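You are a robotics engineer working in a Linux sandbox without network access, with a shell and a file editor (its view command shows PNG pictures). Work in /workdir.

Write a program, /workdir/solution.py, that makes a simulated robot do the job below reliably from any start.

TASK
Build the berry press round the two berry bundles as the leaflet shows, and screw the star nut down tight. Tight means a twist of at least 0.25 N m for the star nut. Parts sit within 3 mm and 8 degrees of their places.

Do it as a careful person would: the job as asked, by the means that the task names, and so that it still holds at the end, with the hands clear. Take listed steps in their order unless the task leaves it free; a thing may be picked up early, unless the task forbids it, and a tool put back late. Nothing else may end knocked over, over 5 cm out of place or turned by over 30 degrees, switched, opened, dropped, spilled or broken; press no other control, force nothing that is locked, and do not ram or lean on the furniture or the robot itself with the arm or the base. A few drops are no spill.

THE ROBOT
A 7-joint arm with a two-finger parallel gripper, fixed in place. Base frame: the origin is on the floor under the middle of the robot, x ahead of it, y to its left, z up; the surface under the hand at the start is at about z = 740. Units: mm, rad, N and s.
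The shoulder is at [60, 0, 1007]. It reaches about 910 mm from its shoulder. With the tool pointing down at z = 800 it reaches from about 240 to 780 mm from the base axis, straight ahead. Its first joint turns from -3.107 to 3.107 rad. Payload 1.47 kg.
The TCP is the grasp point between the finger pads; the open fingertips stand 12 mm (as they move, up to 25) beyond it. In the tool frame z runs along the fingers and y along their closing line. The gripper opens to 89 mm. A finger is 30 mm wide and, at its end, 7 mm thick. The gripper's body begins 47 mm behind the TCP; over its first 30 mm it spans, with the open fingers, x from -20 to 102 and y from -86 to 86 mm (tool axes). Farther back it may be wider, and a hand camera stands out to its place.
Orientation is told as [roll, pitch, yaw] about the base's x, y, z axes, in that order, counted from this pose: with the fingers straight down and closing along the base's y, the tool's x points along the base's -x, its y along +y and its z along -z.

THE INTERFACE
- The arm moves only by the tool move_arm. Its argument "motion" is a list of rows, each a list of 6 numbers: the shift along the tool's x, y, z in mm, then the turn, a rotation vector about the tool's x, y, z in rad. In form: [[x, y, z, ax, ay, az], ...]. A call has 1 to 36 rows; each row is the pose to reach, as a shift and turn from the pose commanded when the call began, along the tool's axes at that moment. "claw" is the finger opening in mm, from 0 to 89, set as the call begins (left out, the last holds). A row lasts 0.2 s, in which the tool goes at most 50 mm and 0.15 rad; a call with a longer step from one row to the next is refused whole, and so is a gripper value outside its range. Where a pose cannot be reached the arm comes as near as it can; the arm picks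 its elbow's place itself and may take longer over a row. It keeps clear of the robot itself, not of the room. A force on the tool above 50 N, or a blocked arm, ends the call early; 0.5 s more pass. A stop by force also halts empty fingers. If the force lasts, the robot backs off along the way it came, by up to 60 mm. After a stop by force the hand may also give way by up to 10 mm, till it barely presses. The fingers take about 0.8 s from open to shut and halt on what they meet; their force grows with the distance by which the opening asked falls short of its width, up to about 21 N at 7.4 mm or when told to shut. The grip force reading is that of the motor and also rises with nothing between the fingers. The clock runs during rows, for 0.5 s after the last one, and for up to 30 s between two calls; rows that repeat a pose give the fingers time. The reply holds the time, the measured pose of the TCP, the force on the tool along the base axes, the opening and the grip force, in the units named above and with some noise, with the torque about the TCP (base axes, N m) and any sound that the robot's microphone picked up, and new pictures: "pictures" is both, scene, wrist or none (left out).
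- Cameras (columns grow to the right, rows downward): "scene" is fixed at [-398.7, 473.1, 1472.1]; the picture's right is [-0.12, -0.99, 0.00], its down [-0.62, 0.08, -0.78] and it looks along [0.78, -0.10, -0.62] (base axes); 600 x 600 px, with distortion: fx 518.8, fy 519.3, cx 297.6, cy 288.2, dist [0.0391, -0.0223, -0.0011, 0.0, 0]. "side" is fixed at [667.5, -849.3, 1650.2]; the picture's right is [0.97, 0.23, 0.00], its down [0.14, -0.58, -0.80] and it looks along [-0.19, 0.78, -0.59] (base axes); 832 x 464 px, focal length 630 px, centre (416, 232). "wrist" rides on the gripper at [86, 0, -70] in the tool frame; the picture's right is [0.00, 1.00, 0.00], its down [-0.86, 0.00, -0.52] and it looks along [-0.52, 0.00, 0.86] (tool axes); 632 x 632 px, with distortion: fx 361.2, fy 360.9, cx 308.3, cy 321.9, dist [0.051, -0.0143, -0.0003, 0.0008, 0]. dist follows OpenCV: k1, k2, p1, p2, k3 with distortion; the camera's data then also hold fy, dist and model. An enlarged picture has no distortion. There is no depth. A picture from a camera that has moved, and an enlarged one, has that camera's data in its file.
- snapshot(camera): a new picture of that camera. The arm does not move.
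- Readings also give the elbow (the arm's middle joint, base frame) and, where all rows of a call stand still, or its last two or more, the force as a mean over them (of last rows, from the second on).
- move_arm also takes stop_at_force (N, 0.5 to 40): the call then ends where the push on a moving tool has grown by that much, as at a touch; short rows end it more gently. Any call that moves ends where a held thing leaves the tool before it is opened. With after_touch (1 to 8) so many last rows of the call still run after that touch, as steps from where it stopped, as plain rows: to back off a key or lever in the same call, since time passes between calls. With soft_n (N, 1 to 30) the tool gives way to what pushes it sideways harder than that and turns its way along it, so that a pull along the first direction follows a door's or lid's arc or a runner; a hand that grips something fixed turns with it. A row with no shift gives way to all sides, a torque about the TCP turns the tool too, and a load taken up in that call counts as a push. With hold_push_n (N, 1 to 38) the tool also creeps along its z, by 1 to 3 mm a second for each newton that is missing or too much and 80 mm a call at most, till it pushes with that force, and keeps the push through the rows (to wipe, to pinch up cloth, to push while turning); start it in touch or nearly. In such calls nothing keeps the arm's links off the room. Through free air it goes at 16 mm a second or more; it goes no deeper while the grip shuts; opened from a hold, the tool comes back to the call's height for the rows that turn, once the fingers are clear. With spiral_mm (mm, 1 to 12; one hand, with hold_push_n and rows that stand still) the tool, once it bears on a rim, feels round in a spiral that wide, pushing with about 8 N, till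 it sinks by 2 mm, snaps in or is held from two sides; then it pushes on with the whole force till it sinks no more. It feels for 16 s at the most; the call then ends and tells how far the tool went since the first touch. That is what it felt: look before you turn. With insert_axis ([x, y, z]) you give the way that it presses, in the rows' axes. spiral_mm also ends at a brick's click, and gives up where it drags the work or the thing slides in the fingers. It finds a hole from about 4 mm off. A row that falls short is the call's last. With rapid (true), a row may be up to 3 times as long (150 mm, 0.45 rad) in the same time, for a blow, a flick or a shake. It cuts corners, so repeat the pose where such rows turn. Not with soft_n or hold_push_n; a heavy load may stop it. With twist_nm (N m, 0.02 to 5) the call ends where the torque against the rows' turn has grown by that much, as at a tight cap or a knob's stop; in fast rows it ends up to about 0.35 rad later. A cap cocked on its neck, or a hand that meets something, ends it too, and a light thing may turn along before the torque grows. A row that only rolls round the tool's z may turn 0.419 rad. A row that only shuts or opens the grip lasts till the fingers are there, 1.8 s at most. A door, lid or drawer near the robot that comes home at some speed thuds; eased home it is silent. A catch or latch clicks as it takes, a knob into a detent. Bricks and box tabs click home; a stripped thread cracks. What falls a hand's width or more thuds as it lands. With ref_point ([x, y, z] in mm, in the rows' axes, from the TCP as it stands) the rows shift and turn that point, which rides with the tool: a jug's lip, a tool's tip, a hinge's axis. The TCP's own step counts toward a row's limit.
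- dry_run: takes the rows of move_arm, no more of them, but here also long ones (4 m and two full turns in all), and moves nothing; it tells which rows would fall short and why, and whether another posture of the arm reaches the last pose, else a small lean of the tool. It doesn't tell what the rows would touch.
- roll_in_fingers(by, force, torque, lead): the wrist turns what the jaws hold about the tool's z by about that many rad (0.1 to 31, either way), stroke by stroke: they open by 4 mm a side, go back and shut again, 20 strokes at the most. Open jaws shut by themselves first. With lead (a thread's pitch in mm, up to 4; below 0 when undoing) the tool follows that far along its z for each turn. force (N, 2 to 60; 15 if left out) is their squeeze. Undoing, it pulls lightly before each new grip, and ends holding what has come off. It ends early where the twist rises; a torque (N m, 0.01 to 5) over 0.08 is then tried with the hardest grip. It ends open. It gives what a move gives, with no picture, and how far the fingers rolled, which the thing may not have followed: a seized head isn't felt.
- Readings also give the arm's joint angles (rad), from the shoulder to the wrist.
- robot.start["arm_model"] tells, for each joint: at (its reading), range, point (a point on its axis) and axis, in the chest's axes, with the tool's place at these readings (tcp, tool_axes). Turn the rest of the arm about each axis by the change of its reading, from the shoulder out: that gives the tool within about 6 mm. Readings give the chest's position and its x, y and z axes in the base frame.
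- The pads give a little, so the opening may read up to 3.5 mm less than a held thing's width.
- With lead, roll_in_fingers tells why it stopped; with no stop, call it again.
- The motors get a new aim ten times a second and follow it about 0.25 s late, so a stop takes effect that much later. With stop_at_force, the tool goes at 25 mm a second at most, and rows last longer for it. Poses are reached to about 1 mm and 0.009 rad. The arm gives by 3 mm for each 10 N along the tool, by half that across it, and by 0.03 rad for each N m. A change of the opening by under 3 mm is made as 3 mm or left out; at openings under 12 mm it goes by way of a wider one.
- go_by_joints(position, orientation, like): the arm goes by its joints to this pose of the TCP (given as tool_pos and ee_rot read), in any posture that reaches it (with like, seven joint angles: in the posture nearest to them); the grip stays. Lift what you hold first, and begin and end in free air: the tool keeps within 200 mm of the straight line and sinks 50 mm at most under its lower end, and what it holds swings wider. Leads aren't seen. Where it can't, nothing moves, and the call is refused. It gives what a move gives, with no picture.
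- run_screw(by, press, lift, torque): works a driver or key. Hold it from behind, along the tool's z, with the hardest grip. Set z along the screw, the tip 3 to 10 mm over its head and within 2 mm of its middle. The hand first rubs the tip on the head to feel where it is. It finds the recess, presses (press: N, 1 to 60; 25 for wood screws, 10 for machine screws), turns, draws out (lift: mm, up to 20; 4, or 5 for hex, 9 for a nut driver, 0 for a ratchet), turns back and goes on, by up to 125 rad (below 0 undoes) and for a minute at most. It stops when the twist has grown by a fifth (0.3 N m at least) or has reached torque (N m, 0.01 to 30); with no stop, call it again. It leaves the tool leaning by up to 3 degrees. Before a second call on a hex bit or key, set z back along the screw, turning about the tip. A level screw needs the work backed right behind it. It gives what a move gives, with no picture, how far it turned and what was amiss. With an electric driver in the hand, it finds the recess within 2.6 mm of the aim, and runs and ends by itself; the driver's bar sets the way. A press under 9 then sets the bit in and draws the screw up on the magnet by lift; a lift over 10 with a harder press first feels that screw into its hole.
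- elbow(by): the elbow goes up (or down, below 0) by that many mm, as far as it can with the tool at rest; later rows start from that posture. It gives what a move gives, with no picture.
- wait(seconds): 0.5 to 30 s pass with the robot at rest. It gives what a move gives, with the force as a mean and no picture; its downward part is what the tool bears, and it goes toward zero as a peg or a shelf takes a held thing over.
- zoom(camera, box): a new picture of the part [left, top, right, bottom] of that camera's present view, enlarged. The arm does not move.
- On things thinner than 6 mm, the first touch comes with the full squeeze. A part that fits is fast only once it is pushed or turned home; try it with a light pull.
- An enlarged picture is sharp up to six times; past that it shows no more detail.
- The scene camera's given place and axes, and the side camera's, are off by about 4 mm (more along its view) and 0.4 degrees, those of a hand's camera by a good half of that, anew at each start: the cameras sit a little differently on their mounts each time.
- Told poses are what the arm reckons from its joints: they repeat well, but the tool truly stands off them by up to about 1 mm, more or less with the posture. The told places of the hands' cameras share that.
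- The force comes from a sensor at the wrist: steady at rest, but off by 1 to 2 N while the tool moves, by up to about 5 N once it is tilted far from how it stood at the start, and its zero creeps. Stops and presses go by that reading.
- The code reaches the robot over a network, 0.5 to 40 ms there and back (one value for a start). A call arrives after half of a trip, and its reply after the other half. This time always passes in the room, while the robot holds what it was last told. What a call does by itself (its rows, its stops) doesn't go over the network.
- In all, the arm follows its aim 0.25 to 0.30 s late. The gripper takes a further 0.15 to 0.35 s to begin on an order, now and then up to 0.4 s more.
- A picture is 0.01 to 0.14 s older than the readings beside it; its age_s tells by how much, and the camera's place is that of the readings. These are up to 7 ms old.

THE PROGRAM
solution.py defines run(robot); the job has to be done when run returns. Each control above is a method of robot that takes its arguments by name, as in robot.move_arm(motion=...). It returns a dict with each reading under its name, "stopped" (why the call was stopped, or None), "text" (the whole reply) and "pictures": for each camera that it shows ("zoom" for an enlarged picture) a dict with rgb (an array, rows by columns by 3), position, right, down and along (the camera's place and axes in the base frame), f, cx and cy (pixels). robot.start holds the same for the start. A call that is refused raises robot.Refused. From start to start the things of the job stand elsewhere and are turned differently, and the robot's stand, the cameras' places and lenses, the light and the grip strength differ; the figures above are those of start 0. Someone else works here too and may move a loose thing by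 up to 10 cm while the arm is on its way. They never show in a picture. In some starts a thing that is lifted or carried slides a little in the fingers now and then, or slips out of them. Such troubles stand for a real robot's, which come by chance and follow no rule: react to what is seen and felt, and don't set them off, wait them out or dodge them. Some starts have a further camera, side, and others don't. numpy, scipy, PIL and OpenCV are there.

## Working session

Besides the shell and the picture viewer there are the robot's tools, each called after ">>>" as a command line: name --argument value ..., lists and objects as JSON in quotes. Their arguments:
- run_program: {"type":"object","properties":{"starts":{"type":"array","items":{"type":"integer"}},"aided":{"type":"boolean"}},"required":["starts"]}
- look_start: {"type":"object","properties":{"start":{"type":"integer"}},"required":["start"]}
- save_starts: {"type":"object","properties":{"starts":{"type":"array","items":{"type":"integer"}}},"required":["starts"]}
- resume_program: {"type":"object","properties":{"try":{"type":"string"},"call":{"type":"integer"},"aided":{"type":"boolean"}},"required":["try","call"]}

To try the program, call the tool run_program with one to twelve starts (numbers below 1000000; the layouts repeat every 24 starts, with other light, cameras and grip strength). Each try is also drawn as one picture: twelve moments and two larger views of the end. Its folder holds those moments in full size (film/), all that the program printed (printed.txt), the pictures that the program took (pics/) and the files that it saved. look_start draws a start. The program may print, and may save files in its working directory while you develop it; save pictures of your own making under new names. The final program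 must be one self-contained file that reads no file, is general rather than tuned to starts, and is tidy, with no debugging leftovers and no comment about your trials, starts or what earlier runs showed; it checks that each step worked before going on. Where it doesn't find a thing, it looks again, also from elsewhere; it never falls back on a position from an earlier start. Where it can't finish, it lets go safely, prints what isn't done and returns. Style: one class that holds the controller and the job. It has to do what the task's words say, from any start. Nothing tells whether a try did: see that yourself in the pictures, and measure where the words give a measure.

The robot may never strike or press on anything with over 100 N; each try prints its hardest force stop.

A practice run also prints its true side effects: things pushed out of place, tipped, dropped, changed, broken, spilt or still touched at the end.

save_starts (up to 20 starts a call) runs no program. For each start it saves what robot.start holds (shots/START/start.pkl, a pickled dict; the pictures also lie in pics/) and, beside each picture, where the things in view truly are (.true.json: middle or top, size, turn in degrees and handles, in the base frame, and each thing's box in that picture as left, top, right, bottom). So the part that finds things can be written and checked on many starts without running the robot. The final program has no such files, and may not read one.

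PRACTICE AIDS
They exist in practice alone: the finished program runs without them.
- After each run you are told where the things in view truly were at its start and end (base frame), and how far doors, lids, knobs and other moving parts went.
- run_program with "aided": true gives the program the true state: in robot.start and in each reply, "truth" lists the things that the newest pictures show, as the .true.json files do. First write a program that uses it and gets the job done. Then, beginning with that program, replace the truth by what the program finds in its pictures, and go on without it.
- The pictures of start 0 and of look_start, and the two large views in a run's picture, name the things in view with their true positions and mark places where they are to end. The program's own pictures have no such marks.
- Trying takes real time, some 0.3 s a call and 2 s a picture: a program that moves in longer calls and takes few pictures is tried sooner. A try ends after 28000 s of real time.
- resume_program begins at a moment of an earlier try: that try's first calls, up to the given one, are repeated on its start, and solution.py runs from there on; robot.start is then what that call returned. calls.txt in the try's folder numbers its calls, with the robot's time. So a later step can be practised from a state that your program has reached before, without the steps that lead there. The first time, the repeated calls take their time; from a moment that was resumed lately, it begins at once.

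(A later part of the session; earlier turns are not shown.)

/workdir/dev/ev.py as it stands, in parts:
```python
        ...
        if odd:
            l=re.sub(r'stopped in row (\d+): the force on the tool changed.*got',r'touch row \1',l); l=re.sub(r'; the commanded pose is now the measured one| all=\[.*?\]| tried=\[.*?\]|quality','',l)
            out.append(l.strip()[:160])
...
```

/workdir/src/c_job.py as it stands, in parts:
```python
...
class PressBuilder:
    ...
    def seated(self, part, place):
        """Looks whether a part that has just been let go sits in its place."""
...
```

>>> run_program --starts '[124,125,126,127,128,129,130,131,132,133,134,135]' --aided true

```text
start 124: the program ran to its end; ended at 1282 s after 595 calls; force stops 0; side effects: none; picture: runs/022_start124/film.png
truly, at the start (base frame, mm): berry bundle middle [122.0, 731.0, 776.0], turned 65.0 degrees; berry bundle middle [95.0, 450.0, 776.0], turned -148.0 degrees; oak stave middle [160.0, 483.0, 798.0], turned -37.0 degrees; oak stave middle [195.0, 457.0, 798.0], turned -37.0 degrees; oak stave middle [231.0, 431.0, 798.0], turned -37.0 degrees; oak stave middle [266.0, 405.0, 798.0], turned -37.0 degrees; oak stave middle [302.0, 379.0, 798.0], turned -37.0 degrees; oak stave middle [472.0, 132.0, 798.0], turned -40.0 degrees; oak stave middle [506.0, 104.0, 798.0], turned -40.0 degrees; oak stave middle [540.0, 76.0, 798.0], turned -40.0 degrees; oak stave middle [574.0, 48.0, 798.0], turned -40.0 degrees; oak stave middle [608.0, 20.0, 798.0], turned -40.0 degrees; black hoop middle [283.0, 614.0, 747.0], turned 72.0 degrees; rimmed top hoop middle [635.0, 235.0, 748.0], turned 62.0 degrees; pressing plate middle [776.0, 69.0, 760.0],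 turned 167.0 degrees; pressing block middle [183.0, 342.0, 751.0], turned -169.0 degrees
truly, at the end (base frame, mm): berry bundle middle [462.0, 357.0, 798.0], turned -46.0 degrees; berry bundle middle [429.0, 392.0, 798.0], turned 135.0 degrees; oak stave middle [482.0, 338.0, 812.0], turned -45.0 degrees; oak stave middle [422.0, 328.0, 812.0], turned -117.0 degrees; oak stave middle [399.0, 351.0, 812.0], turned -153.0 degrees; oak stave middle [409.0, 411.0, 812.0], turned -46.0 degrees; oak stave middle [437.0, 426.0, 812.0], turned -81.0 degrees; oak stave middle [469.0, 421.0, 812.0], turned 63.0 degrees; oak stave middle [394.0, 383.0, 812.0], turned -9.0 degrees; oak stave middle [454.0, 324.0, 812.0], turned 99.0 degrees; oak stave middle [497.0, 367.0, 812.0], turned -9.0 degrees; oak stave middle [492.0, 398.0, 812.0], turned 27.0 degrees; black hoop middle [446.0, 375.0, 787.0], turned -44.0 degrees; rimmed top hoop middle [445.0, 375.0, 857.0], turned 145.0 degrees; pressing plate middle [445.0, 375.0, 854.0], turned -154.0 degrees; pressing block middle [445.0, 374.0, 885.0], turned -45.0 degrees
DONE

start 125: the program ran to its end; ended at 1227 s after 541 calls; force stops 0; side effects: none; picture: runs/022_start125/film.png
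truly, at the start (base frame, mm): berry bundle middle [574.0, 412.0, 776.0], turned 115.0 degrees; berry bundle middle [204.0, 505.0, 776.0], turned 178.0 degrees; oak stave middle [309.0, 413.0, 798.0], turned -39.0 degrees; oak stave middle [343.0, 385.0, 798.0], turned -39.0 degrees; oak stave middle [377.0, 357.0, 798.0], turned -39.0 degrees; oak stave middle [412.0, 330.0, 798.0], turned -39.0 degrees; oak stave middle [446.0, 302.0, 798.0], turned -39.0 degrees; oak stave middle [742.0, 33.0, 798.0], turned -65.0 degrees; oak stave middle [761.0, -7.0, 798.0], turned -65.0 degrees; oak stave middle [780.0, -47.0, 798.0], turned -65.0 degrees; oak stave middle [798.0, -87.0, 798.0], turned -65.0 degrees; oak stave middle [817.0, -126.0, 798.0], turned -65.0 degrees; black hoop middle [385.0, 622.0, 747.0], turned -129.0 degrees; rimmed top hoop middle [885.0, 97.0, 748.0], turned 54.0 degrees; pressing plate middle [718.0, 157.0, 760.0], turned 138.0 degrees; pressing block middle [536.0, 356.0, 751.0], turned 136.0 degrees
truly, at the end (base frame, mm): berry bundle middle [639.0, 251.0, 798.0], turned -45.0 degrees; berry bundle middle [607.0, 286.0, 798.0], turned 133.0 degrees; oak stave middle [585.0, 306.0, 812.0], turned 135.0 degrees; oak stave middle [646.0, 314.0, 812.0], turned -117.0 degrees; oak stave middle [614.0, 320.0, 812.0], turned 99.0 degrees; oak stave middle [571.0, 277.0, 812.0], turned -8.0 degrees; oak stave middle [576.0, 245.0, 812.0], turned 27.0 degrees; oak stave middle [598.0, 223.0, 812.0], turned -117.0 degrees; oak stave middle [631.0, 217.0, 812.0], turned -80.0 degrees; oak stave middle [659.0, 232.0, 812.0], turned -45.0 degrees; oak stave middle [674.0, 261.0, 812.0], turned -9.0 degrees; oak stave middle [668.0, 292.0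, 812.0], turned 27.0 degrees; black hoop middle [622.0, 268.0, 787.0], turned 135.0 degrees; rimmed top hoop middle [622.0, 269.0, 857.0], turned 135.0 degrees; pressing plate middle [623.0, 269.0, 854.0], turned 145.0 degrees; pressing block middle [623.0, 269.0, 885.0], turned 134.0 degrees
DONE

start 126: the program ran to its end; ended at 1557 s after 664 calls; force stops 0; side effects: none; picture: runs/022_start126/film.png
truly, at the start (base frame, mm): berry bundle middle [495.0, 646.0, 776.0], turned -18.0 degrees; berry bundle middle [256.0, 610.0, 776.0], turned -73.0 degrees; oak stave middle [207.0, 521.0, 798.0], turned -63.0 degrees; oak stave middle [227.0, 482.0, 798.0], turned -63.0 degrees; oak stave middle [248.0, 443.0, 798.0], turned -63.0 degrees; oak stave middle [268.0, 404.0, 798.0], turned -63.0 degrees; oak stave middle [288.0, 365.0, 798.0], turned -63.0 degrees; oak stave middle [610.0, 0.0, 798.0], turned -50.0 degrees; oak stave middle [638.0, -34.0, 798.0], turned -50.0 degrees; oak stave middle [666.0, -67.0, 798.0], turned -50.0 degrees; oak stave middle [694.0, -101.0, 798.0], turned -50.0 degrees; oak stave middle [722.0, -135.0, 798.0], turned -50.0 degrees; black hoop middle [476.0, 454.0, 747.0], turned -55.0 degrees; rimmed top hoop middle [688.0, 192.0, 748.0], turned -138.0 degrees; pressing plate middle [762.0, 51.0, 760.0], turned -73.0 degrees; pressing block middle [390.0, 234.0, 751.0], turned -172.0 degrees
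truly, at the end (base frame, mm): 
FAILED RuntimeError('the top hoop does not go into its place')

start 127: the program ran to its end; ended at 1277 s after 564 calls; force stops 0; side effects: none; picture: runs/022_start127/film.png
truly, at the start (base frame, mm): berry bundle middle [183.0, 357.0, 776.0], turned -4.0 degrees; berry bundle middle [558.0, 474.0, 776.0], turned 67.0 degrees; oak stave middle [131.0, 536.0, 798.0], turned -36.0 degrees; oak stave middle [167.0, 511.0, 798.0], turned -36.0 degrees; oak stave middle [203.0, 485.0, 798.0], turned -36.0 degrees; oak stave middle [239.0, 459.0, 798.0], turned -36.0 degrees; oak stave middle [274.0, 434.0, 798.0], turned -36.0 degrees; oak stave middle [434.0, 135.0, 798.0], turned -27.0 degrees; oak stave middle [473.0, 115.0, 798.0], turned -27.0 degrees; oak stave middle [512.0, 95.0, 798.0], turned -27.0 degrees; oak stave middle [551.0, 75.0, 798.0], turned -27.0 degrees; oak stave middle [590.0, 55.0, 798.0], turned -27.0 degrees; black hoop middle [426.0, 564.0, 747.0], turned 143.0 degrees; rimmed top hoop middle [639.0, 251.0, 748.0], turned -7.0 degrees; pressing plate middle [715.0, 14.0, 760.0], turned -107.0 degrees; pressing block middle [114.0, 441.0, 751.0], turned -67.0 degrees
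truly, at the end (base frame, mm): berry bundle middle [464.0, 355.0, 798.0], turned 135.0 degrees; berry bundle middle [498.0, 322.0, 798.0], turned -45.0 degrees; oak stave middle [527.0, 363.0, 812.0], turned -153.0 degrees; oak stave middle [518.0, 302.0, 812.0], turned 136.0 degrees; oak stave middle [489.0, 288.0, 812.0], turned -80.0 degrees; oak stave middle [434.0, 316.0, 812.0], turned -153.0 degrees; oak stave middle [429.0, 347.0, 812.0], turned -9.0 degrees; oak stave middle [505.0, 385.0, 812.0], turned 63.0 degrees; oak stave middle [472.0, 390.0, 812.0], turned -80.0 degrees; oak stave middle [444.0, 376.0, 812.0], turned 136.0 degrees; oak stave middle [457.0, 293.0, 812.0], turned 63.0 degrees; oak stave middle [531.0, 331.0, 812.0], turned -9.0 degrees; black hoop middle [480.0, 339.0, 787.0], turned 135.0 degrees; rimmed top hoop middle [480.0, 339.0, 857.0], turned -59.0 degrees; pressing plate middle [480.0, 339.0, 854.0], turned -66.0 degrees; pressing block middle [480.0, 339.0, 885.0], turned 134.0 degrees
DONE

start 128: the program ran to its end; ended at 1013 s after 548 calls; force stops 0; side effects: none; picture: runs/022_start128/film.png
truly, at the start (base frame, mm): berry bundle middle [171.0, 344.0, 776.0], turned 59.0 degrees; berry bundle middle [113.0, 598.0, 776.0], turned -39.0 degrees; oak stave middle [172.0, 463.0, 798.0], turned -48.0 degrees; oak stave middle [201.0, 430.0, 798.0], turned -48.0 degrees; oak stave middle [230.0, 397.0, 798.0], turned -48.0 degrees; oak stave middle [260.0, 365.0, 798.0], turned -48.0 degrees; oak stave middle [289.0, 332.0, 798.0], turned -48.0 degrees; oak stave middle [525.0, 60.0, 798.0], turned -45.0 degrees; oak stave middle [557.0, 29.0, 798.0], turned -45.0 degrees; oak stave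 middle [588.0, -3.0, 798.0], turned -45.0 degrees; oak stave middle [619.0, -34.0, 798.0], turned -45.0 degrees; oak stave middle [650.0, -65.0, 798.0], turned -45.0 degrees; black hoop middle [428.0, 426.0, 747.0], turned -167.0 degrees; rimmed top hoop middle [730.0, 195.0, 748.0], turned 45.0 degrees; pressing plate middle [862.0, 110.0, 760.0], turned -68.0 degrees; pressing block middle [347.0, 273.0, 751.0], turned -178.0 degrees
truly, at the end (base frame, mm): berry bundle middle [499.0, 320.0, 798.0], turned 135.0 degrees; berry bundle middle [533.0, 287.0, 798.0], turned -45.0 degrees; oak stave middle [493.0, 258.0, 812.0], turned -118.0 degrees; oak stave middle [465.0, 312.0, 812.0], turned 171.0 degrees; oak stave middle [479.0, 340.0, 812.0], turned -46.0 degrees; oak stave middle [508.0, 355.0, 812.0], turned -81.0 degrees; oak stave middle [540.0, 351.0, 812.0], turned -117.0 degrees; oak stave middle [470.0, 281.0, 812.0], turned 27.0 degrees; oak stave middle [525.0, 253.0, 812.0], turned 99.0 degrees; oak stave middle [553.0, 267.0, 812.0], turned -45.0 degrees; oak stave middle [568.0, 296.0, 812.0], turned -9.0 degrees; oak stave middle [562.0, 328.0, 812.0], turned 27.0 degrees; black hoop middle [516.0, 304.0, 787.0], turned 136.0 degrees; rimmed top hoop middle [516.0, 303.0, 857.0], turned 135.0 degrees; pressing plate middle [517.0, 304.0, 854.0], turned -27.0 degrees; pressing block middle [347.0, 273.0, 751.0], turned -178.0 degrees
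FAILED RuntimeError('the plate is not to be found')

start 129: the program ran to its end; ended at 1400 s after 629 calls; force stops 0; side effects: none; picture: runs/022_start129/film.png
truly, at the start (base frame, mm): berry bundle middle [284.0, 240.0, 776.0], turned -113.0 degrees; berry bundle middle [134.0, 454.0, 776.0], turned -77.0 degrees; oak stave middle [230.0, 430.0, 798.0], turned -51.0 degrees; oak stave middle [258.0, 396.0, 798.0], turned -51.0 degrees; oak stave middle [286.0, 362.0, 798.0], turned -51.0 degrees; oak stave middle [314.0, 328.0, 798.0], turned -51.0 degrees; oak stave middle [342.0, 294.0, 798.0], turned -51.0 degrees; oak stave middle [606.0, 42.0, 798.0], turned -43.0 degrees; oak stave middle [638.0, 12.0, 798.0], turned -43.0 degrees; oak stave middle [670.0, -18.0, 798.0], turned -43.0 degrees; oak stave middle [703.0, -48.0, 798.0], turned -43.0 degrees; oak stave middle [735.0, -78.0, 798.0], turned -43.0 degrees; black hoop middle [491.0, 461.0, 747.0], turned 38.0 degrees; rimmed top hoop middle [744.0, 111.0, 748.0], turned 36.0 degrees; pressing plate middle [836.0, -35.0, 760.0], turned -79.0 degrees; pressing block middle [465.0, 151.0, 751.0], turned -11.0 degrees
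truly, at the end (base frame, mm): berry bundle middle [568.0, 252.0, 798.0], turned -46.0 degrees; berry bundle middle [535.0, 285.0, 798.0], turned 135.0 degrees; oak stave middle [505.0, 245.0, 812.0], turned -153.0 degrees; oak stave middle [501.0, 276.0, 812.0], turned 171.0 degrees; oak stave middle [515.0, 305.0, 812.0], turned -45.0 degrees; oak stave middle [544.0, 320.0, 812.0], turned -81.0 degrees; oak stave middle [576.0, 314.0, 812.0], turned -117.0 degrees; oak stave middle [528.0, 222.0, 812.0], turned 62.0 degrees; oak stave middle [560.0, 218.0, 812.0], turned 99.0 degrees; oak stave middle [588.0, 231.0, 812.0], turned -45.0 degrees; oak stave middle [603.0, 261.0, 812.0], turned -9.0 degrees; oak stave middle [598.0, 293.0, 812.0], turned 27.0 degrees; black hoop middle [552.0, 267.0, 787.0], turned -45.0 degrees; rimmed top hoop middle [552.0, 269.0, 857.0], turned 120.0 degrees; pressing plate middle [552.0, 269.0, 854.0], turned -64.0 degrees; pressing block middle [551.0, 268.0, 885.0], turned -45.0 degrees
DONE

start 130: the program ran to its end; ended at 1157 s after 553 calls; force stops 0; side effects: berry nut on the floor; picture: runs/022_start130/film.png
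truly, at the start (base frame, mm): berry bundle middle [235.0, 316.0, 776.0], turned -25.0 degrees; berry bundle middle [267.0, 625.0, 776.0], turned -160.0 degrees; oak stave middle [186.0, 499.0, 798.0], turned -49.0 degrees; oak stave middle [215.0, 465.0, 798.0], turned -49.0 degrees; oak stave middle [244.0, 432.0, 798.0], turned -49.0 degrees; oak stave middle [273.0, 399.0, 798.0], turned -49.0 degrees; oak stave middle [302.0, 366.0, 798.0], turned -49.0 degrees; oak stave middle [599.0, 44.0, 798.0], turned -45.0 degrees; oak stave middle [630.0, 13.0, 798.0], turned -45.0 degrees; oak stave middle [661.0, -18.0, 798.0], turned -45.0 degrees; oak stave middle [692.0, -49.0, 798.0], turned -45.0 degrees; oak stave middle [723.0, -80.0, 798.0], turned -45.0 degrees; black hoop middle [429.0, 541.0, 747.0], turned -68.0 degrees; rimmed top hoop middle [753.0, 104.0, 748.0], turned -92.0 degrees; pressing plate middle [885.0, -134.0, 760.0], turned -173.0 degrees; pressing block middle [347.0, 280.0, 751.0], turned -101.0 degrees
truly, at the end (base frame, mm): berry bundle middle [535.0, 286.0, 798.0], turned 135.0 degrees; berry bundle middle [568.0, 252.0, 798.0], turned -45.0 degrees; oak stave middle [506.0, 245.0, 812.0], turned -153.0 degrees; oak stave middle [500.0, 277.0, 812.0], turned 171.0 degrees; oak stave middle [515.0, 305.0, 812.0], turned -45.0 degrees; oak stave middle [544.0, 320.0, 812.0], turned -81.0 degrees; oak stave middle [575.0, 314.0, 812.0], turned -117.0 degrees; oak stave middle [528.0, 223.0, 812.0], turned 63.0 degrees; oak stave middle [560.0, 218.0, 812.0], turned 100.0 degrees; oak stave middle [588.0, 232.0, 812.0], turned -45.0 degrees; oak stave middle [603.0, 261.0, 812.0], turned -9.0 degrees; oak stave middle [598.0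, 292.0, 812.0], turned 27.0 degrees; black hoop middle [551.0, 269.0, 787.0], turned -45.0 degrees; rimmed top hoop middle [553.0, 271.0, 857.0], turned -54.0 degrees; pressing plate middle [552.0, 268.0, 854.0], turned -140.0 degrees; pressing block middle [551.0, 268.0, 885.0], turned -45.0 degrees
FAILED RuntimeError('the nut is not to be found')

start 131: the program ran to its end; ended at 1687 s after 793 calls; force stops 0; side effects: none; picture: runs/022_start131/film.png
truly, at the start (base frame, mm): berry bundle middle [253.0, 343.0, 776.0], turned -143.0 degrees; berry bundle middle [225.0, 494.0, 776.0], turned -120.0 degrees; oak stave middle [319.0, 374.0, 798.0], turned -47.0 degrees; oak stave middle [349.0, 342.0, 798.0], turned -47.0 degrees; oak stave middle [378.0, 310.0, 798.0], turned -47.0 degrees; oak stave middle [408.0, 277.0, 798.0], turned -47.0 degrees; oak stave middle [438.0, 245.0, 798.0], turned -47.0 degrees; oak stave middle [662.0, 6.0, 798.0], turned -45.0 degrees; oak stave middle [693.0, -25.0, 798.0], turned -45.0 degrees; oak stave middle [724.0, -56.0, 798.0], turned -45.0 degrees; oak stave middle [756.0, -87.0, 798.0], turned -45.0 degrees; oak stave middle [787.0, -118.0, 798.0], turned -45.0 degrees; black hoop middle [487.0, 543.0, 747.0], turned 53.0 degrees; rimmed top hoop middle [732.0, 92.0, 748.0], turned 136.0 degrees; pressing plate middle [870.0, -17.0, 760.0], turned 160.0 degrees; pressing block middle [528.0, 4.0, 751.0], turned -52.0 degrees
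truly, at the end (base frame, mm): berry bundle middle [606.0, 215.0, 798.0], turned 135.0 degrees; berry bundle middle [639.0, 182.0, 798.0], turned -46.0 degrees; oak stave middle [576.0, 175.0, 812.0], turned -153.0 degrees; oak stave middle [586.0, 235.0, 812.0], turned -45.0 degrees; oak stave middle [646.0, 244.0, 812.0], turned -117.0 degrees; oak stave middle [614.0, 249.0, 812.0], turned 99.0 degrees; oak stave middle [571.0, 206.0, 812.0], turned -10.0 degrees; oak stave middle [599.0, 151.0, 812.0], turned -118.0 degrees; oak stave middle [630.0, 147.0, 812.0], turned -81.0 degrees; oak stave middle [659.0, 161.0, 812.0], turned -45.0 degrees; oak stave middle [673.0, 190.0, 812.0], turned -9.0 degrees; oak stave middle [667.0, 221.0, 812.0], turned 27.0 degrees; black hoop middle [623.0, 197.0, 787.0], turned 135.0 degrees; rimmed top hoop middle [622.0, 198.0, 857.0], turned 135.0 degrees; pressing plate middle [623.0, 198.0, 854.0], turned -169.0 degrees; pressing block middle [623.0, 198.0, 885.0], turned -46.0 degrees
DONE

start 132: the program ran to its end; ended at 1509 s after 690 calls; force stops 0; side effects: none; picture: runs/022_start132/film.png
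truly, at the start (base frame, mm): berry bundle middle [406.0, 672.0, 776.0], turned -57.0 degrees; berry bundle middle [194.0, 543.0, 776.0], turned -139.0 degrees; oak stave middle [277.0, 455.0, 798.0], turned -30.0 degrees; oak stave middle [315.0, 434.0, 798.0], turned -30.0 degrees; oak stave middle [353.0, 412.0, 798.0], turned -30.0 degrees; oak stave middle [391.0, 390.0, 798.0], turned -30.0 degrees; oak stave middle [430.0, 368.0, 798.0], turned -30.0 degrees; oak stave middle [585.0, 136.0, 798.0], turned -38.0 degrees; oak stave middle [619.0, 108.0, 798.0], turned -38.0 degrees; oak stave middle [654.0, 81.0, 798.0], turned -38.0 degrees; oak stave middle [689.0, 54.0, 798.0], turned -38.0 degrees; oak stave middle [723.0, 27.0, 798.0], turned -38.0 degrees; black hoop middle [527.0, 500.0, 747.0], turned 59.0 degrees; rimmed top hoop middle [833.0, 154.0, 748.0], turned -121.0 degrees; pressing plate middle [895.0, -48.0, 760.0], turned 52.0 degrees; pressing block middle [599.0, 29.0, 751.0], turned 139.0 degrees
truly, at the end (base frame, mm): berry bundle middle [604.0, 287.0, 798.0], turned -45.0 degrees; berry bundle middle [571.0, 321.0, 798.0], turned 134.0 degrees; oak stave middle [578.0, 356.0, 812.0], turned -81.0 degrees; oak stave middle [610.0, 350.0, 812.0], turned -117.0 degrees; oak stave middle [551.0, 341.0, 812.0], turned -45.0 degrees; oak stave middle [536.0, 312.0, 812.0], turned -9.0 degrees; oak stave middle [541.0, 281.0, 812.0], turned 27.0 degrees; oak stave middle [563.0, 257.0, 812.0], turned 63.0 degrees; oak stave middle [595.0, 253.0, 812.0], turned 99.0 degrees; oak stave middle [623.0, 267.0, 812.0], turned -45.0 degrees; oak stave middle [638.0, 296.0, 812.0], turned -8.0 degrees; oak stave middle [633.0, 327.0, 812.0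], turned 27.0 degrees; black hoop middle [587.0, 304.0, 787.0], turned 136.0 degrees; rimmed top hoop middle [588.0, 303.0, 857.0], turned -52.0 degrees; pressing plate middle [587.0, 305.0, 854.0], turned 100.0 degrees; pressing block middle [587.0, 304.0, 885.0], turned 135.0 degrees
DONE

start 133: the program ran to its end; ended at 1144 s after 545 calls; force stops 0; side effects: none; picture: runs/022_start133/film.png
truly, at the start (base frame, mm): berry bundle middle [130.0, 500.0, 776.0], turned 164.0 degrees; berry bundle middle [443.0, 699.0, 776.0], turned 48.0 degrees; oak stave middle [238.0, 446.0, 798.0], turned -37.0 degrees; oak stave middle [273.0, 419.0, 798.0], turned -37.0 degrees; oak stave middle [308.0, 393.0, 798.0], turned -37.0 degrees; oak stave middle [343.0, 366.0, 798.0], turned -37.0 degrees; oak stave middle [378.0, 339.0, 798.0], turned -37.0 degrees; oak stave middle [510.0, 178.0, 798.0], turned -40.0 degrees; oak stave middle [544.0, 150.0, 798.0], turned -40.0 degrees; oak stave middle [578.0, 122.0, 798.0], turned -40.0 degrees; oak stave middle [612.0, 94.0, 798.0], turned -40.0 degrees; oak stave middle [646.0, 66.0, 798.0], turned -40.0 degrees; black hoop middle [236.0, 681.0, 747.0], turned -79.0 degrees; rimmed top hoop middle [695.0, 257.0, 748.0], turned 101.0 degrees; pressing plate middle [759.0, 29.0, 760.0], turned -102.0 degrees; pressing block middle [432.0, 579.0, 751.0], turned -177.0 degrees
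truly, at the end (base frame, mm): berry bundle middle [499.0, 393.0, 798.0], turned 134.0 degrees; berry bundle middle [533.0, 358.0, 798.0], turned -45.0 degrees; oak stave middle [470.0, 351.0, 812.0], turned -153.0 degrees; oak stave middle [465.0, 383.0, 812.0], turned -9.0 degrees; oak stave middle [480.0, 412.0, 812.0], turned -45.0 degrees; oak stave middle [540.0, 421.0, 812.0], turned -118.0 degrees; oak stave middle [508.0, 426.0, 812.0], turned 99.0 degrees; oak stave middle [493.0, 328.0, 812.0], turned 63.0 degrees; oak stave middle [525.0, 324.0, 812.0], turned 100.0 degrees; oak stave middle [553.0, 337.0, 812.0], turned -44.0 degrees; oak stave middle [568.0, 366.0, 812.0], turned -9.0 degrees; oak stave middle [562.0, 399.0, 812.0], turned 28.0 degrees; black hoop middle [516.0, 374.0, 787.0], turned -45.0 degrees; rimmed top hoop middle [516.0, 374.0, 857.0], turned 126.0 degrees; pressing plate middle [516.0, 375.0, 854.0], turned -52.0 degrees; pressing block middle [517.0, 374.0, 885.0], turned 136.0 degrees
DONE

start 134: the program ran to its end; ended at 1327 s after 620 calls; force stops 0; side effects: none; picture: runs/022_start134/film.png
truly, at the start (base frame, mm): berry bundle middle [206.0, 592.0, 776.0], turned 127.0 degrees; berry bundle middle [93.0, 543.0, 776.0], turned -171.0 degrees; oak stave middle [142.0, 368.0, 798.0], turned -27.0 degrees; oak stave middle [181.0, 348.0, 798.0], turned -27.0 degrees; oak stave middle [220.0, 328.0, 798.0], turned -27.0 degrees; oak stave middle [259.0, 308.0, 798.0], turned -27.0 degrees; oak stave middle [298.0, 288.0, 798.0], turned -27.0 degrees; oak stave middle [564.0, 25.0, 798.0], turned -42.0 degrees; oak stave middle [597.0, -5.0, 798.0], turned -42.0 degrees; oak stave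 middle [629.0, -34.0, 798.0], turned -42.0 degrees; oak stave middle [662.0, -64.0, 798.0], turned -42.0 degrees; oak stave middle [694.0, -94.0, 798.0], turned -42.0 degrees; black hoop middle [350.0, 471.0, 747.0], turned 36.0 degrees; rimmed top hoop middle [654.0, 178.0, 748.0], turned 28.0 degrees; pressing plate middle [854.0, -48.0, 760.0], turned -153.0 degrees; pressing block middle [495.0, 81.0, 751.0], turned -106.0 degrees
truly, at the end (base frame, mm): berry bundle middle [498.0, 251.0, 798.0], turned -44.0 degrees; berry bundle middle [464.0, 286.0, 798.0], turned 134.0 degrees; oak stave middle [435.0, 245.0, 812.0], turned -154.0 degrees; oak stave middle [444.0, 305.0, 812.0], turned -45.0 degrees; oak stave middle [505.0, 315.0, 812.0], turned -117.0 degrees; oak stave middle [472.0, 320.0, 812.0], turned -81.0 degrees; oak stave middle [430.0, 277.0, 812.0], turned -9.0 degrees; oak stave middle [458.0, 222.0, 812.0], turned 62.0 degrees; oak stave middle [489.0, 218.0, 812.0], turned 99.0 degrees; oak stave middle [518.0, 232.0, 812.0], turned -45.0 degrees; oak stave middle [532.0, 260.0, 812.0], turned -9.0 degrees; oak stave middle [527.0, 292.0, 812.0], turned 27.0 degrees; black hoop middle [481.0, 269.0, 787.0], turned -45.0 degrees; rimmed top hoop middle [483.0, 269.0, 857.0], turned 125.0 degrees; pressing plate middle [482.0, 268.0, 854.0], turned -104.0 degrees; pressing block middle [481.0, 268.0, 885.0], turned -45.0 degrees
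DONE

start 135: the program ran to its end; ended at 1457 s after 676 calls; force stops 0; side effects: none; picture: runs/022_start135/film.png
truly, at the start (base frame, mm): berry bundle middle [713.0, 18.0, 776.0], turned 59.0 degrees; berry bundle middle [679.0, 367.0, 776.0], turned 1.0 degrees; oak stave middle [486.0, 339.0, 798.0], turned -105.0 degrees; oak stave middle [475.0, 297.0, 798.0], turned -105.0 degrees; oak stave middle [463.0, 254.0, 798.0], turned -105.0 degrees; oak stave middle [452.0, 212.0, 798.0], turned -105.0 degrees; oak stave middle [440.0, 169.0, 798.0], turned -105.0 degrees; oak stave middle [516.0, -247.0, 798.0], turned -91.0 degrees; oak stave middle [515.0, -291.0, 798.0], turned -91.0 degrees; oak stave middle [514.0, -335.0, 798.0], turned -91.0 degrees; oak stave middle [513.0, -379.0, 798.0], turned -91.0 degrees; oak stave middle [512.0, -423.0, 798.0], turned -91.0 degrees; black hoop middle [658.0, 152.0, 747.0], turned -176.0 degrees; rimmed top hoop middle [674.0, -201.0, 748.0], turned -151.0 degrees; pressing plate middle [634.0, -450.0, 760.0], turned -165.0 degrees; pressing block middle [479.0, 65.0, 751.0], turned 119.0 degrees
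truly, at the end (base frame, mm): berry bundle middle [631.0, -26.0, 798.0], turned 90.0 degrees; berry bundle middle [631.0, -74.0, 798.0], turned -90.0 degrees; oak stave middle [600.0, -91.0, 812.0], turned -126.0 degrees; oak stave middle [599.0, -8.0, 812.0], turned 126.0 degrees; oak stave middle [630.0, 2.0, 812.0], turned 90.0 degrees; oak stave middle [661.0, -9.0, 812.0], turned -126.0 degrees; oak stave middle [679.0, -35.0, 812.0], turned -162.0 degrees; oak stave middle [581.0, -35.0, 812.0], turned -18.0 degrees; oak stave middle [581.0, -66.0, 812.0], turned 18.0 degrees; oak stave middle [630.0, -102.0, 812.0], turned -89.0 degrees; oak stave middle [660.0, -91.0, 812.0], turned -54.0 degrees; oak stave middle [680.0, -66.0, 812.0], turned -18.0 degrees; black hoop middle [630.0, -51.0, 787.0], turned 90.0 degrees; rimmed top hoop middle [631.0, -50.0, 857.0], turned -91.0 degrees; pressing plate middle [630.0, -50.0, 854.0], turned -131.0 degrees; pressing block middle [630.0, -49.0, 885.0], turned 90.0 degrees
DONE
```

```bash
cd /workdir; cp -r src dev/src_022
f(){ cut -c1-170 | sed 's/stopped in row \([0-9]*\): the force on the tool changed.*got/touch row \1/; s/quality/q/; s/; the commanded pose is now the measured one//'; }; for s in 124 127 129 130 132 133 134; do grep -h "SKEW\|seated top" runs/022_start$s/trace.txt | f | tr '\n' ' '; echo; done; grep -c "SURVEY FAULT" runs/022*/trace.txt | grep -v ":0"; echo "--- 126"; awk '/== #[0-9]* top hoop/{p=1} p' runs/022_start126/trace.txt | grep -v '^  File\|^    \|confirm\|base base' | sed 's/| err.*yaw/yaw/' | head -40 | f;  echo "--- 128"; awk '/== #[0-9]* plate/{p=1} p' runs/022_start128/trace.txt | grep -v '^  File\|^    \|confirm\|base base' | tail -16 | f
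```

```text
SKEW [0.2 -0.2 0.0 | 0.0 0.0 10.4] #487 t916 seated top hoop q=0.87 off=[-0.6 0.0 0.4 | 0.1 -0.1 1.0] | err [0.28 -0.25 -0.40] yaw -9 tilt 0/0 
SKEW [-0.2 -0.2 0.0 | 0.0 0.0 -13.5] #419 t792 seated top hoop q=0.91 off=[-0.9 -1.1 0.2 | -0.1 -0.1 1.2] | err [-0.81 0.32 -0.32] yaw 15 tilt 0/0 
SKEW [-0.1 -1.0 0.0 | 0.0 0.0 -14.6] #472 t896 seated top hoop q=0.88 off=[-0.4 -0.4 0.3 | -0.1 0.0 0.5] | err [0.49 -0.09 -0.06] yaw 15 tilt 0/0 
SKEW [0.4 -0.9 0.0 | 0.0 0.0 -8.9] #392 t724 seated top hoop q=0.91 off=[-0.2 -0.6 -0.1 | -0.0 0.0 1.1] | err [0.60 0.02 -0.48] yaw 10 tilt 0/0 
SKEW [-1.0 0.4 0.0 | 0.0 0.0 -7.9] #513 t975 seated top hoop q=0.88 off=[-1.4 -0.1 0.0 | -0.1 -0.0 -0.9] | err [0.29 0.63 -0.52] yaw 6 tilt 0/0 
SKEW [0.6 0.8 0.0 | 0.0 0.0 -9.4] #415 t751 seated top hoop q=0.89 off=[0.2 1.1 0.1 | -0.1 0.0 2.2] | err [-0.34 -0.40 -0.54] yaw 12 tilt 0/0 
SKEW [0.6 0.6 0.0 | 0.0 0.0 -10.5] #486 t901 seated top hoop q=0.87 off=[0.8 2.3 0.3 | -0.1 -0.2 1.7] | err [-0.52 0.44 -0.31] yaw 12 tilt 0/0 
runs/022_start124/trace.txt:1
runs/022_start129/trace.txt:1
runs/022_start132/trace.txt:1
--- 126
== #403 top hoop cpu 237
#408 t775 inspect top hoop q=0.75 share=0.97 <688 194 740 y42 t0> yaw -0 tilt 0/0
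#408 t775 plan top hoop plan=[<-29 47 32 y-148 t0> 15.80 base 8.10 5.89]
#416 t785 gripped top hoop width=15.80 opening=15.10 force=23.60
  #421 DROP top hoop <598 235 926 y-88 t0> from base <9 -57 186 y-132 t0>
  #422 STOP move_arm test drop [0.8, 0.9, 0.7]
#434 t821 found top hoop q=0.84 share=0.94 <753 171 758 y66 t1> yaw 2 tilt 0/179
#437 t854 inspect top hoop q=0.88 share=0.95 <753 170 757 y66 t1> yaw 2 tilt 0/179
#437 t854 plan top hoop plan=[<-36 -53 -16 y-16 t52> 4.89 None 0.00 3.62]
#446 t897 gripped top hoop width=4.89 opening=2.30 force=20.90
#451 t904 inspect top hoop q=0.86 share=0.90 <752 159 758 y56 t0> yaw 1 tilt 180/180
#451 t904 plan top hoop plan=[<-36 -53 -16 y-16 t52> 4.89 None 0.00 4.74]
#459 t943 gripped top hoop width=4.89 opening=2.30 force=20.60
#464 t950 inspect top hoop q=0.83 share=0.91 <749 147 758 y46 t1> yaw 2 tilt 180/179
#464 t950 plan top hoop plan=[<-36 -53 -16 y-16 t52> 4.89 None 0.00 5.79]
#472 t989 gripped top hoop width=4.89 opening=2.30 force=21.10
#477 t996 inspect top hoop q=0.90 share=0.95 <744 137 757 y32 t0> yaw -1 tilt 180/180
#477 t996 plan top hoop plan=[<-36 -53 -16 y-16 t52> 4.89 None 0.00 7.01]
#485 t1035 gripped top hoop width=4.89 opening=2.30 force=20.80
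#490 t1042 inspect top hoop q=0.83 share=0.92 <737 128 757 y21 t1> yaw -1 tilt 180/179
#490 t1042 plan top hoop plan=[<-32 -52 -14 y148 t0> 4.89 None 0.00 0.13]
#498 t1085 gripped top hoop width=4.89 opening=4.90 force=22.60
#506 t1111 held top hoop q=0.93 slid=[0.3 0.0 -0.2 | -2.2 0.4 0.6] yaw -0 tilt 177/177
#508 t1115 lowered top hoop left=[0.46 0.00 0.29] force=[0.10 0.00 -1.50]
#513 t1121 inspect top hoop q=0.90 share=0.95 <392 591 757 y60 t0> yaw 0 tilt 180/180
#513 t1121 plan top hoop plan=[<32 -52 -14 y-148 t0> 4.89 None 0.00 0.07]
#521 t1160 gripped top hoop width=4.89 opening=4.90 force=23.10
#525 t1164 held top hoop q=0.95 slid=[-0.7 0.1 -0.1 | -1.7 -0.2 -0.2] yaw -1 tilt 178/178
#527 t1168 lowered top hoop left=[0.27 -0.17 -0.03] force=[-0.30 -0.10 -0.80]
#532 t1174 inspect top hoop q=0.87 share=0.96 <391 590 757 y-120 t0> yaw -1 tilt 180/180
#532 t1174 plan top hoop plan=[<-17 -59 -14 y-16 t0> 4.89 None 0.00 0.07]
#540 t1213 gripped top hoop width=4.89 opening=4.90 force=23.10
#544 t1217 held top hoop q=0.93 slid=[-0.2 0.2 -0.0 | 2.2 -0.2 0.4] yaw -0 tilt 178/178
#546 t1222 lowered top hoop left=[0.04 0.21 0.15] force=[0.00 0.40 -1.00]
#551 t1227 inspect top hoop q=0.87 share=0.97 <391 590 757 y60 t0> yaw 0 tilt 180/180
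#551 t1227 plan top hoop plan=[<32 -52 -14 y-148 t0> 4.89 None 0.00 0.07]
#559 t1268 gripped top hoop width=4.89 opening=4.90 force=23.30
#563 t1273 held top hoop q=0.95 slid=[-0.5 0.0 -0.5 | -2.7 -0.4 -0.3] yaw -1 tilt 177/177
#565 t1277 lowered top hoop left=[0.05 0.49 0.45] force=[0.40 0.10 -2.10]
#570 t1284 inspect top hoop q=0.88 share=0.96 <392 590 757 y61 t0> yaw -0 tilt 180/180
--- 128
== #525 plate cpu 304
#528 t966 inspect plate q=0.94 share=0.94 <862 110 740 y-18 t0> | err [-0.28 0.13 0.15] yaw 50 tilt 0/0
#528 t966 plan plate plan=[<2 0 44 y180 t22> 34 base 0.50 1.28]
#537 t989 gripped plate width=34 opening=33.60 force=27.50
#541 t995 held plate q=0.94 slid=[-0.4 1.0 0.1 | -0.1 0.2 0.0] | err [0.13 0.60 -0.59] yaw 76 tilt 0/0
  #544 DROP plate <516 305 867 y-135 t0> from base <0 0 126 y180 t0>
  #545 STOP move_arm test drop [-0.2, -0.2, 0.4]
#545 t1004 lowered plate left=[0.03 -0.02 32.03] force=[-0.20 -0.20 0.40]
  #546 STOP move_arm touch row 1 
Not finished: the plate is not to be found. Still to do: plate, block, nut, tightening the nut.
Traceback (most recent call last):
RuntimeError: the plate is not to be found
```

```bash
cd /workdir; wc -l src/*.py; cat src/a_geo.py
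```

```text
  208 src/a_geo.py
  222 src/b_vis.py
 1240 src/c_job.py
 1670 total
"""Builds the berry press in the leaflet's order and screws the star nut tight.

The hand camera finds the parts by colour and outline and measures them by fitting their shapes to the
edges in its pictures. Grips and routes are chosen by checking a model of the hand against those shapes.
Units are mm, rad and N. A pose is a 4 x 4 matrix; a part's origin is the middle of its underside.
"""
from itertools import islice, product
from types import SimpleNamespace as Record

import cv2
import numpy as np
from numpy.linalg import inv, norm
from scipy.optimize import least_squares
from scipy.spatial import cKDTree
from scipy.spatial.transform import Rotation

UP = np.array([0.0, 0.0, 1.0])
FINGERS_DOWN = np.diag([-1.0, 1.0, -1.0, 1.0])


# ---------------------------------------------------------------- poses

def twist(vector):
    """The pose made of a shift and a rotation vector."""
    pose = np.eye(4)
    pose[:3, :3] = Rotation.from_rotvec(vector[3:]).as_matrix()
    pose[:3, 3] = vector[:3]
    return pose


def untwist(pose):
    return np.r_[pose[:3, 3], Rotation.from_matrix(pose[:3, :3]).as_rotvec()]


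def at(x=0.0, y=0.0, z=0.0, yaw=0.0):
    return twist([x, y, z, 0, 0, yaw])


def pitched(angle):
    return twist([0, 0, 0, 0, angle, 0])


def rolled(angle):
    return twist([0, 0, 0, angle, 0, 0])


def shifted(pose, by):
    return at(*by) @ pose


def apply(pose, points):
    return np.asarray(points, float) @ pose[:3, :3].T + pose[:3, 3]


def wrapped(angle):
    return (angle + np.pi) % (2 * np.pi) - np.pi


def unit(vectors):
    return vectors / (norm(vectors, axis=-1, keepdims=True) + 1e-12)


# ---------------------------------------------------------------- shapes

def lathe(profile, sides=40, centre=(0, 0)):
    """Rings of a body of revolution; the profile (radius, height) runs up its outside."""
    angles = np.arange(sides) * 2 * np.pi / sides
    return np.array([np.c_[centre[0] + r * np.cos(angles), centre[1] + r * np.sin(angles), np.full(sides, z)]
                     for r, z in profile])


def prism(outline, profile, yaw=0.0):
    """Rings of a closed prism over a counter-clockwise outline; the profile holds (inset, height)."""
    outline = np.array(outline, float)
    inward = unit(np.roll(outline, -1, 0) - outline) @ [[0, 1], [-1, 0]]
    mitre = inward + np.roll(inward, 1, 0)
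    mitre /= (mitre * inward).sum(1)[:, None]
    rings = [np.c_[outline + inset * mitre, np.full(len(outline), z)] for inset, z in profile]
    caps = [np.tile(ring.mean(0), (len(outline), 1)) for ring in (rings[0], rings[-1])]
    return apply(at(yaw=yaw), [caps[0], *rings, caps[1]])


def rectangle(x0, x1, y0, y1):
    return [(x0, y0), (x1, y0), (x1, y1), (x0, y1)]


def mirrored(half):
    """A counter-clockwise outline from its half at positive y."""
    return half + [(x, -y) for x, y in half[::-1]]


def box(x0, x1, y0, y1, z0, z1, yaw=0.0):
    return prism(rectangle(x0, x1, y0, y1), [(0, z0), (0, z1)], yaw)


def rounded_box(length, width, height, x=0.0):
    """A box that stands on the origin, or at x, with its edges rounded by 2 mm."""
    arc = [(2 * np.cos(a) - 2, 2 * np.sin(a) - 2) for a in np.linspace(0, np.pi / 2, 5)]
    outline = mirrored([(x + length / 2 + c, width / 2 + s) for c, s in arc]
                       + [(x - length / 2 - s, width / 2 + c) for c, s in arc])
    half = [(-0.97 * s, -c) for c, s in arc]
    return prism(outline, half + [(inset, height - z) for inset, z in half[::-1]])


def solid(*bodies, smooth=False):
    """A mesh: faces as three corners and a normal, edges as two ends and the normals on either side."""
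    faces, edges = [], []
    for a in bodies:
        b = np.roll(a, -1, 1)
        normal = unit(np.cross(b[1:] - a[:-1], a[1:] - b[:-1]))
        faces += [np.stack([a[:-1], b[:-1], b[1:], normal], 2), np.stack([a[:-1], b[1:], a[1:], normal], 2)]
        edges += [np.stack([a[1:-1], b[1:-1], normal[:-1], normal[1:]], 2),
                  np.stack([a[:-1], a[1:], normal, np.roll(normal, 1, 1)], 2)]
    faces, edges = (np.concatenate([block.reshape(-1, 4, 3) for block in blocks]) for blocks in (faces, edges))
    area = norm(np.cross(faces[:, 1] - faces[:, 0], faces[:, 2] - faces[:, 0]), axis=1)
    edges = edges[norm(edges[:, 1] - edges[:, 0], axis=1) > 0.2]
    creases = ((edges[:, 2] * edges[:, 3]).sum(1) < 0.86) & (not smooth)
    return Record(faces=faces[area > 1e-6], edges=edges, creases=creases)


def moved(mesh, pose):
    faces, edges = mesh.faces @ pose[:3, :3].T, mesh.edges @ pose[:3, :3].T
    faces[:, :3] += pose[:3, 3]
    edges[:, :2] += pose[:3, 3]
    return Record(faces=faces, edges=edges, creases=mesh.creases)


def surface_points(mesh, gap):
    """Points on the mesh, about a gap apart, its corners among them."""
    points = [mesh.faces[:, :3].reshape(-1, 3)]
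    for a, b, c, _ in mesh.faces:
        count = int(max(norm(b - a), norm(c - a), norm(c - b)) / gap) + 1
        u, v = np.nonzero(np.add.outer(np.arange(count + 1), np.arange(count + 1)) <= count)
        points.append(a + (np.outer(u, b - a) + np.outer(v, c - a)) / count)
    points = np.concatenate(points)
    return points[np.unique(np.round(points / gap), axis=0, return_index=True)[1]]


def base_mesh():
    def decagon(profile):
        return lathe([(apothem / np.cos(np.pi / 10), z) for apothem, z in profile], 10)

    tray = lathe([(87, 17), (87, 33.5), (84, 33.5), (84, 22), (0, 22)], 48)
    outer = decagon([(64, 22), (64, 40), (60, 40), (58.5, 37), (58.5, 22)])
    inner = decagon([(45.5, 22), (45.5, 37), (44, 40), (42, 40), (40.5, 37), (40.5, 22)])
    wedges = [prism(mirrored([(59.8, 4.25), (47.4, 0.2)]), [(-1.5, 22), (-1.5, 37), (0, 40)], k * np.pi / 5)
              for k in range(10)]
    rib = prism(rectangle(-46, 46, -6.5, 6.5), [(0, 22), (0, 31.5), (3.5, 34.5)])
    spindle = lathe([(6, 22), (6, 166), (4, 168), (0, 168)], 24)
    feet = [box(70, 104, -13, 13, 0, 4, k * 2 * np.pi / 3) for k in range(3)]
    spout = prism(mirrored([(107, 9), (86, 15)]), [(0, 18), (0, 24)], np.pi)
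    return solid(tray, outer, inner, rib, spindle, spout, *wedges, *feet)


def hoop_mesh(profile):
    return solid(lathe(profile, 56), rounded_box(22, 16, 14, 73), rounded_box(22, 16, 14, -73))


def nut_mesh():
    hub = lathe([(7.5, 0), (17.2, 0), (18, 0.8), (18, 17.2), (17.2, 18), (6.3, 18), (6.3, 1.2), (7.5, 0)], 30)
    lobe = lathe([(0, 1), (4.5, 1), (5.5, 2), (5.5, 16), (4.5, 17), (0, 17)], 12, (18.4, 0))
    return solid(hub, *(apply(at(yaw=k * np.pi / 3), lobe) for k in range(6)))


def bundle_mesh():
    outline = np.array(mirrored([(14.1, 4.7), (12.8, 11.6), (9.7, 19.8), (2, 27.1), (-7.7, 27.5), (-13.2, 23.7),
                                 (-14.4, 8.7)]))

    def ring(scale, z):
        return np.c_[(outline - [1.5, 0]) * scale + [1.5, 0], np.full(len(outline), z)]

    half = [(0, 0), (0.81, 0), (1, 5.3), (1, 18.8), (0.93, 24), (1, 29.2)]
    body = np.array([ring(scale, z) for scale, z in half + [(scale, 72 - z) for scale, z in half[::-1]]])
    ties = [prism(ring(0.955, 0)[:, :2], [(-np.sin(a), z - np.cos(a)) for a in np.linspace(0, np.pi, 5)])
            for z in (24, 48)]
    return solid(body, *ties, smooth=True)


MESHES = {
    'base': base_mesh(),
    'leaflet': solid(apply(rolled(np.pi / 2), prism([(0, 0), (145, 0), (145, 263)], [(0, -209), (0, 209)]))),
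    'rack': solid(box(-105, 105, -24, 24, 0, 26)),
    'bundle': bundle_mesh(),
    'stave': solid(prism(rectangle(-6, 6, -12, 12), [(2.5, 0), (0, 4), (0, 96), (2.5, 100)])),
    'black hoop': hoop_mesh([(60.5, 0), (63.5, 0), (63.5, 14), (60.5, 14), (60.5, 0)]),
    'top hoop': hoop_mesh([(60.5, 0), (63.5, 0), (63.5, 16), (62.5, 17), (50, 17), (50, 14), (60.5, 14), (60.5, 0)]),
    'plate': solid(lathe([(6.7, 0), (43.5, 0), (43.5, 13.2), (42.7, 14), (17, 14), (17, 39.2), (16.2, 40), (6.7, 40),
                          (6.7, 0)])),
    'block': solid(rounded_box(70, 28, 22), lathe([(6.52, 22), (6.52, 22.02), (6.5, 22.02)], 20)),
    'nut': nut_mesh(),
}


def finger_tip(opening):
    """How far the finger tips stand beyond the TCP."""
    return np.sqrt(55 ** 2 - (opening / 2 - 9) ** 2) - 29.9


def hand_boxes(opening):
    """The hand as boxes (x0, x1, y0, y1, z0, z1) in the tool frame; the two finger pads come first."""
    half, tip = opening / 2, finger_tip(opening)
    finger = [(16, 0, 7, 40, 0), (9, 7, 13, 46, 8), (14, -4, 10, 62, 40), (7, 13, 20, 70, 40), (7, 20, 27, 75, 46),
              (7, 27, 37, 85, 53), (7, 37, 47, 95, 58)]
    boxes = [(-x, x, *sorted((side * (half + y0), side * (half + y1))), tip - back, tip - front)
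             for x, y0, y1, back, front in finger for side in (1, -1)]
    body = [(-20, 28, -51, 51, -80, -47), (-39, 37, -51, 51, -150, -80), (-56, -32, -17, 17, -119, -82),
            (76, 108, -14, 14, -100, -64), (35, 80, -14, 14, -128, -92), (-48, 48, -48, 48, -300, -150)]
    return np.array(boxes + body)
```

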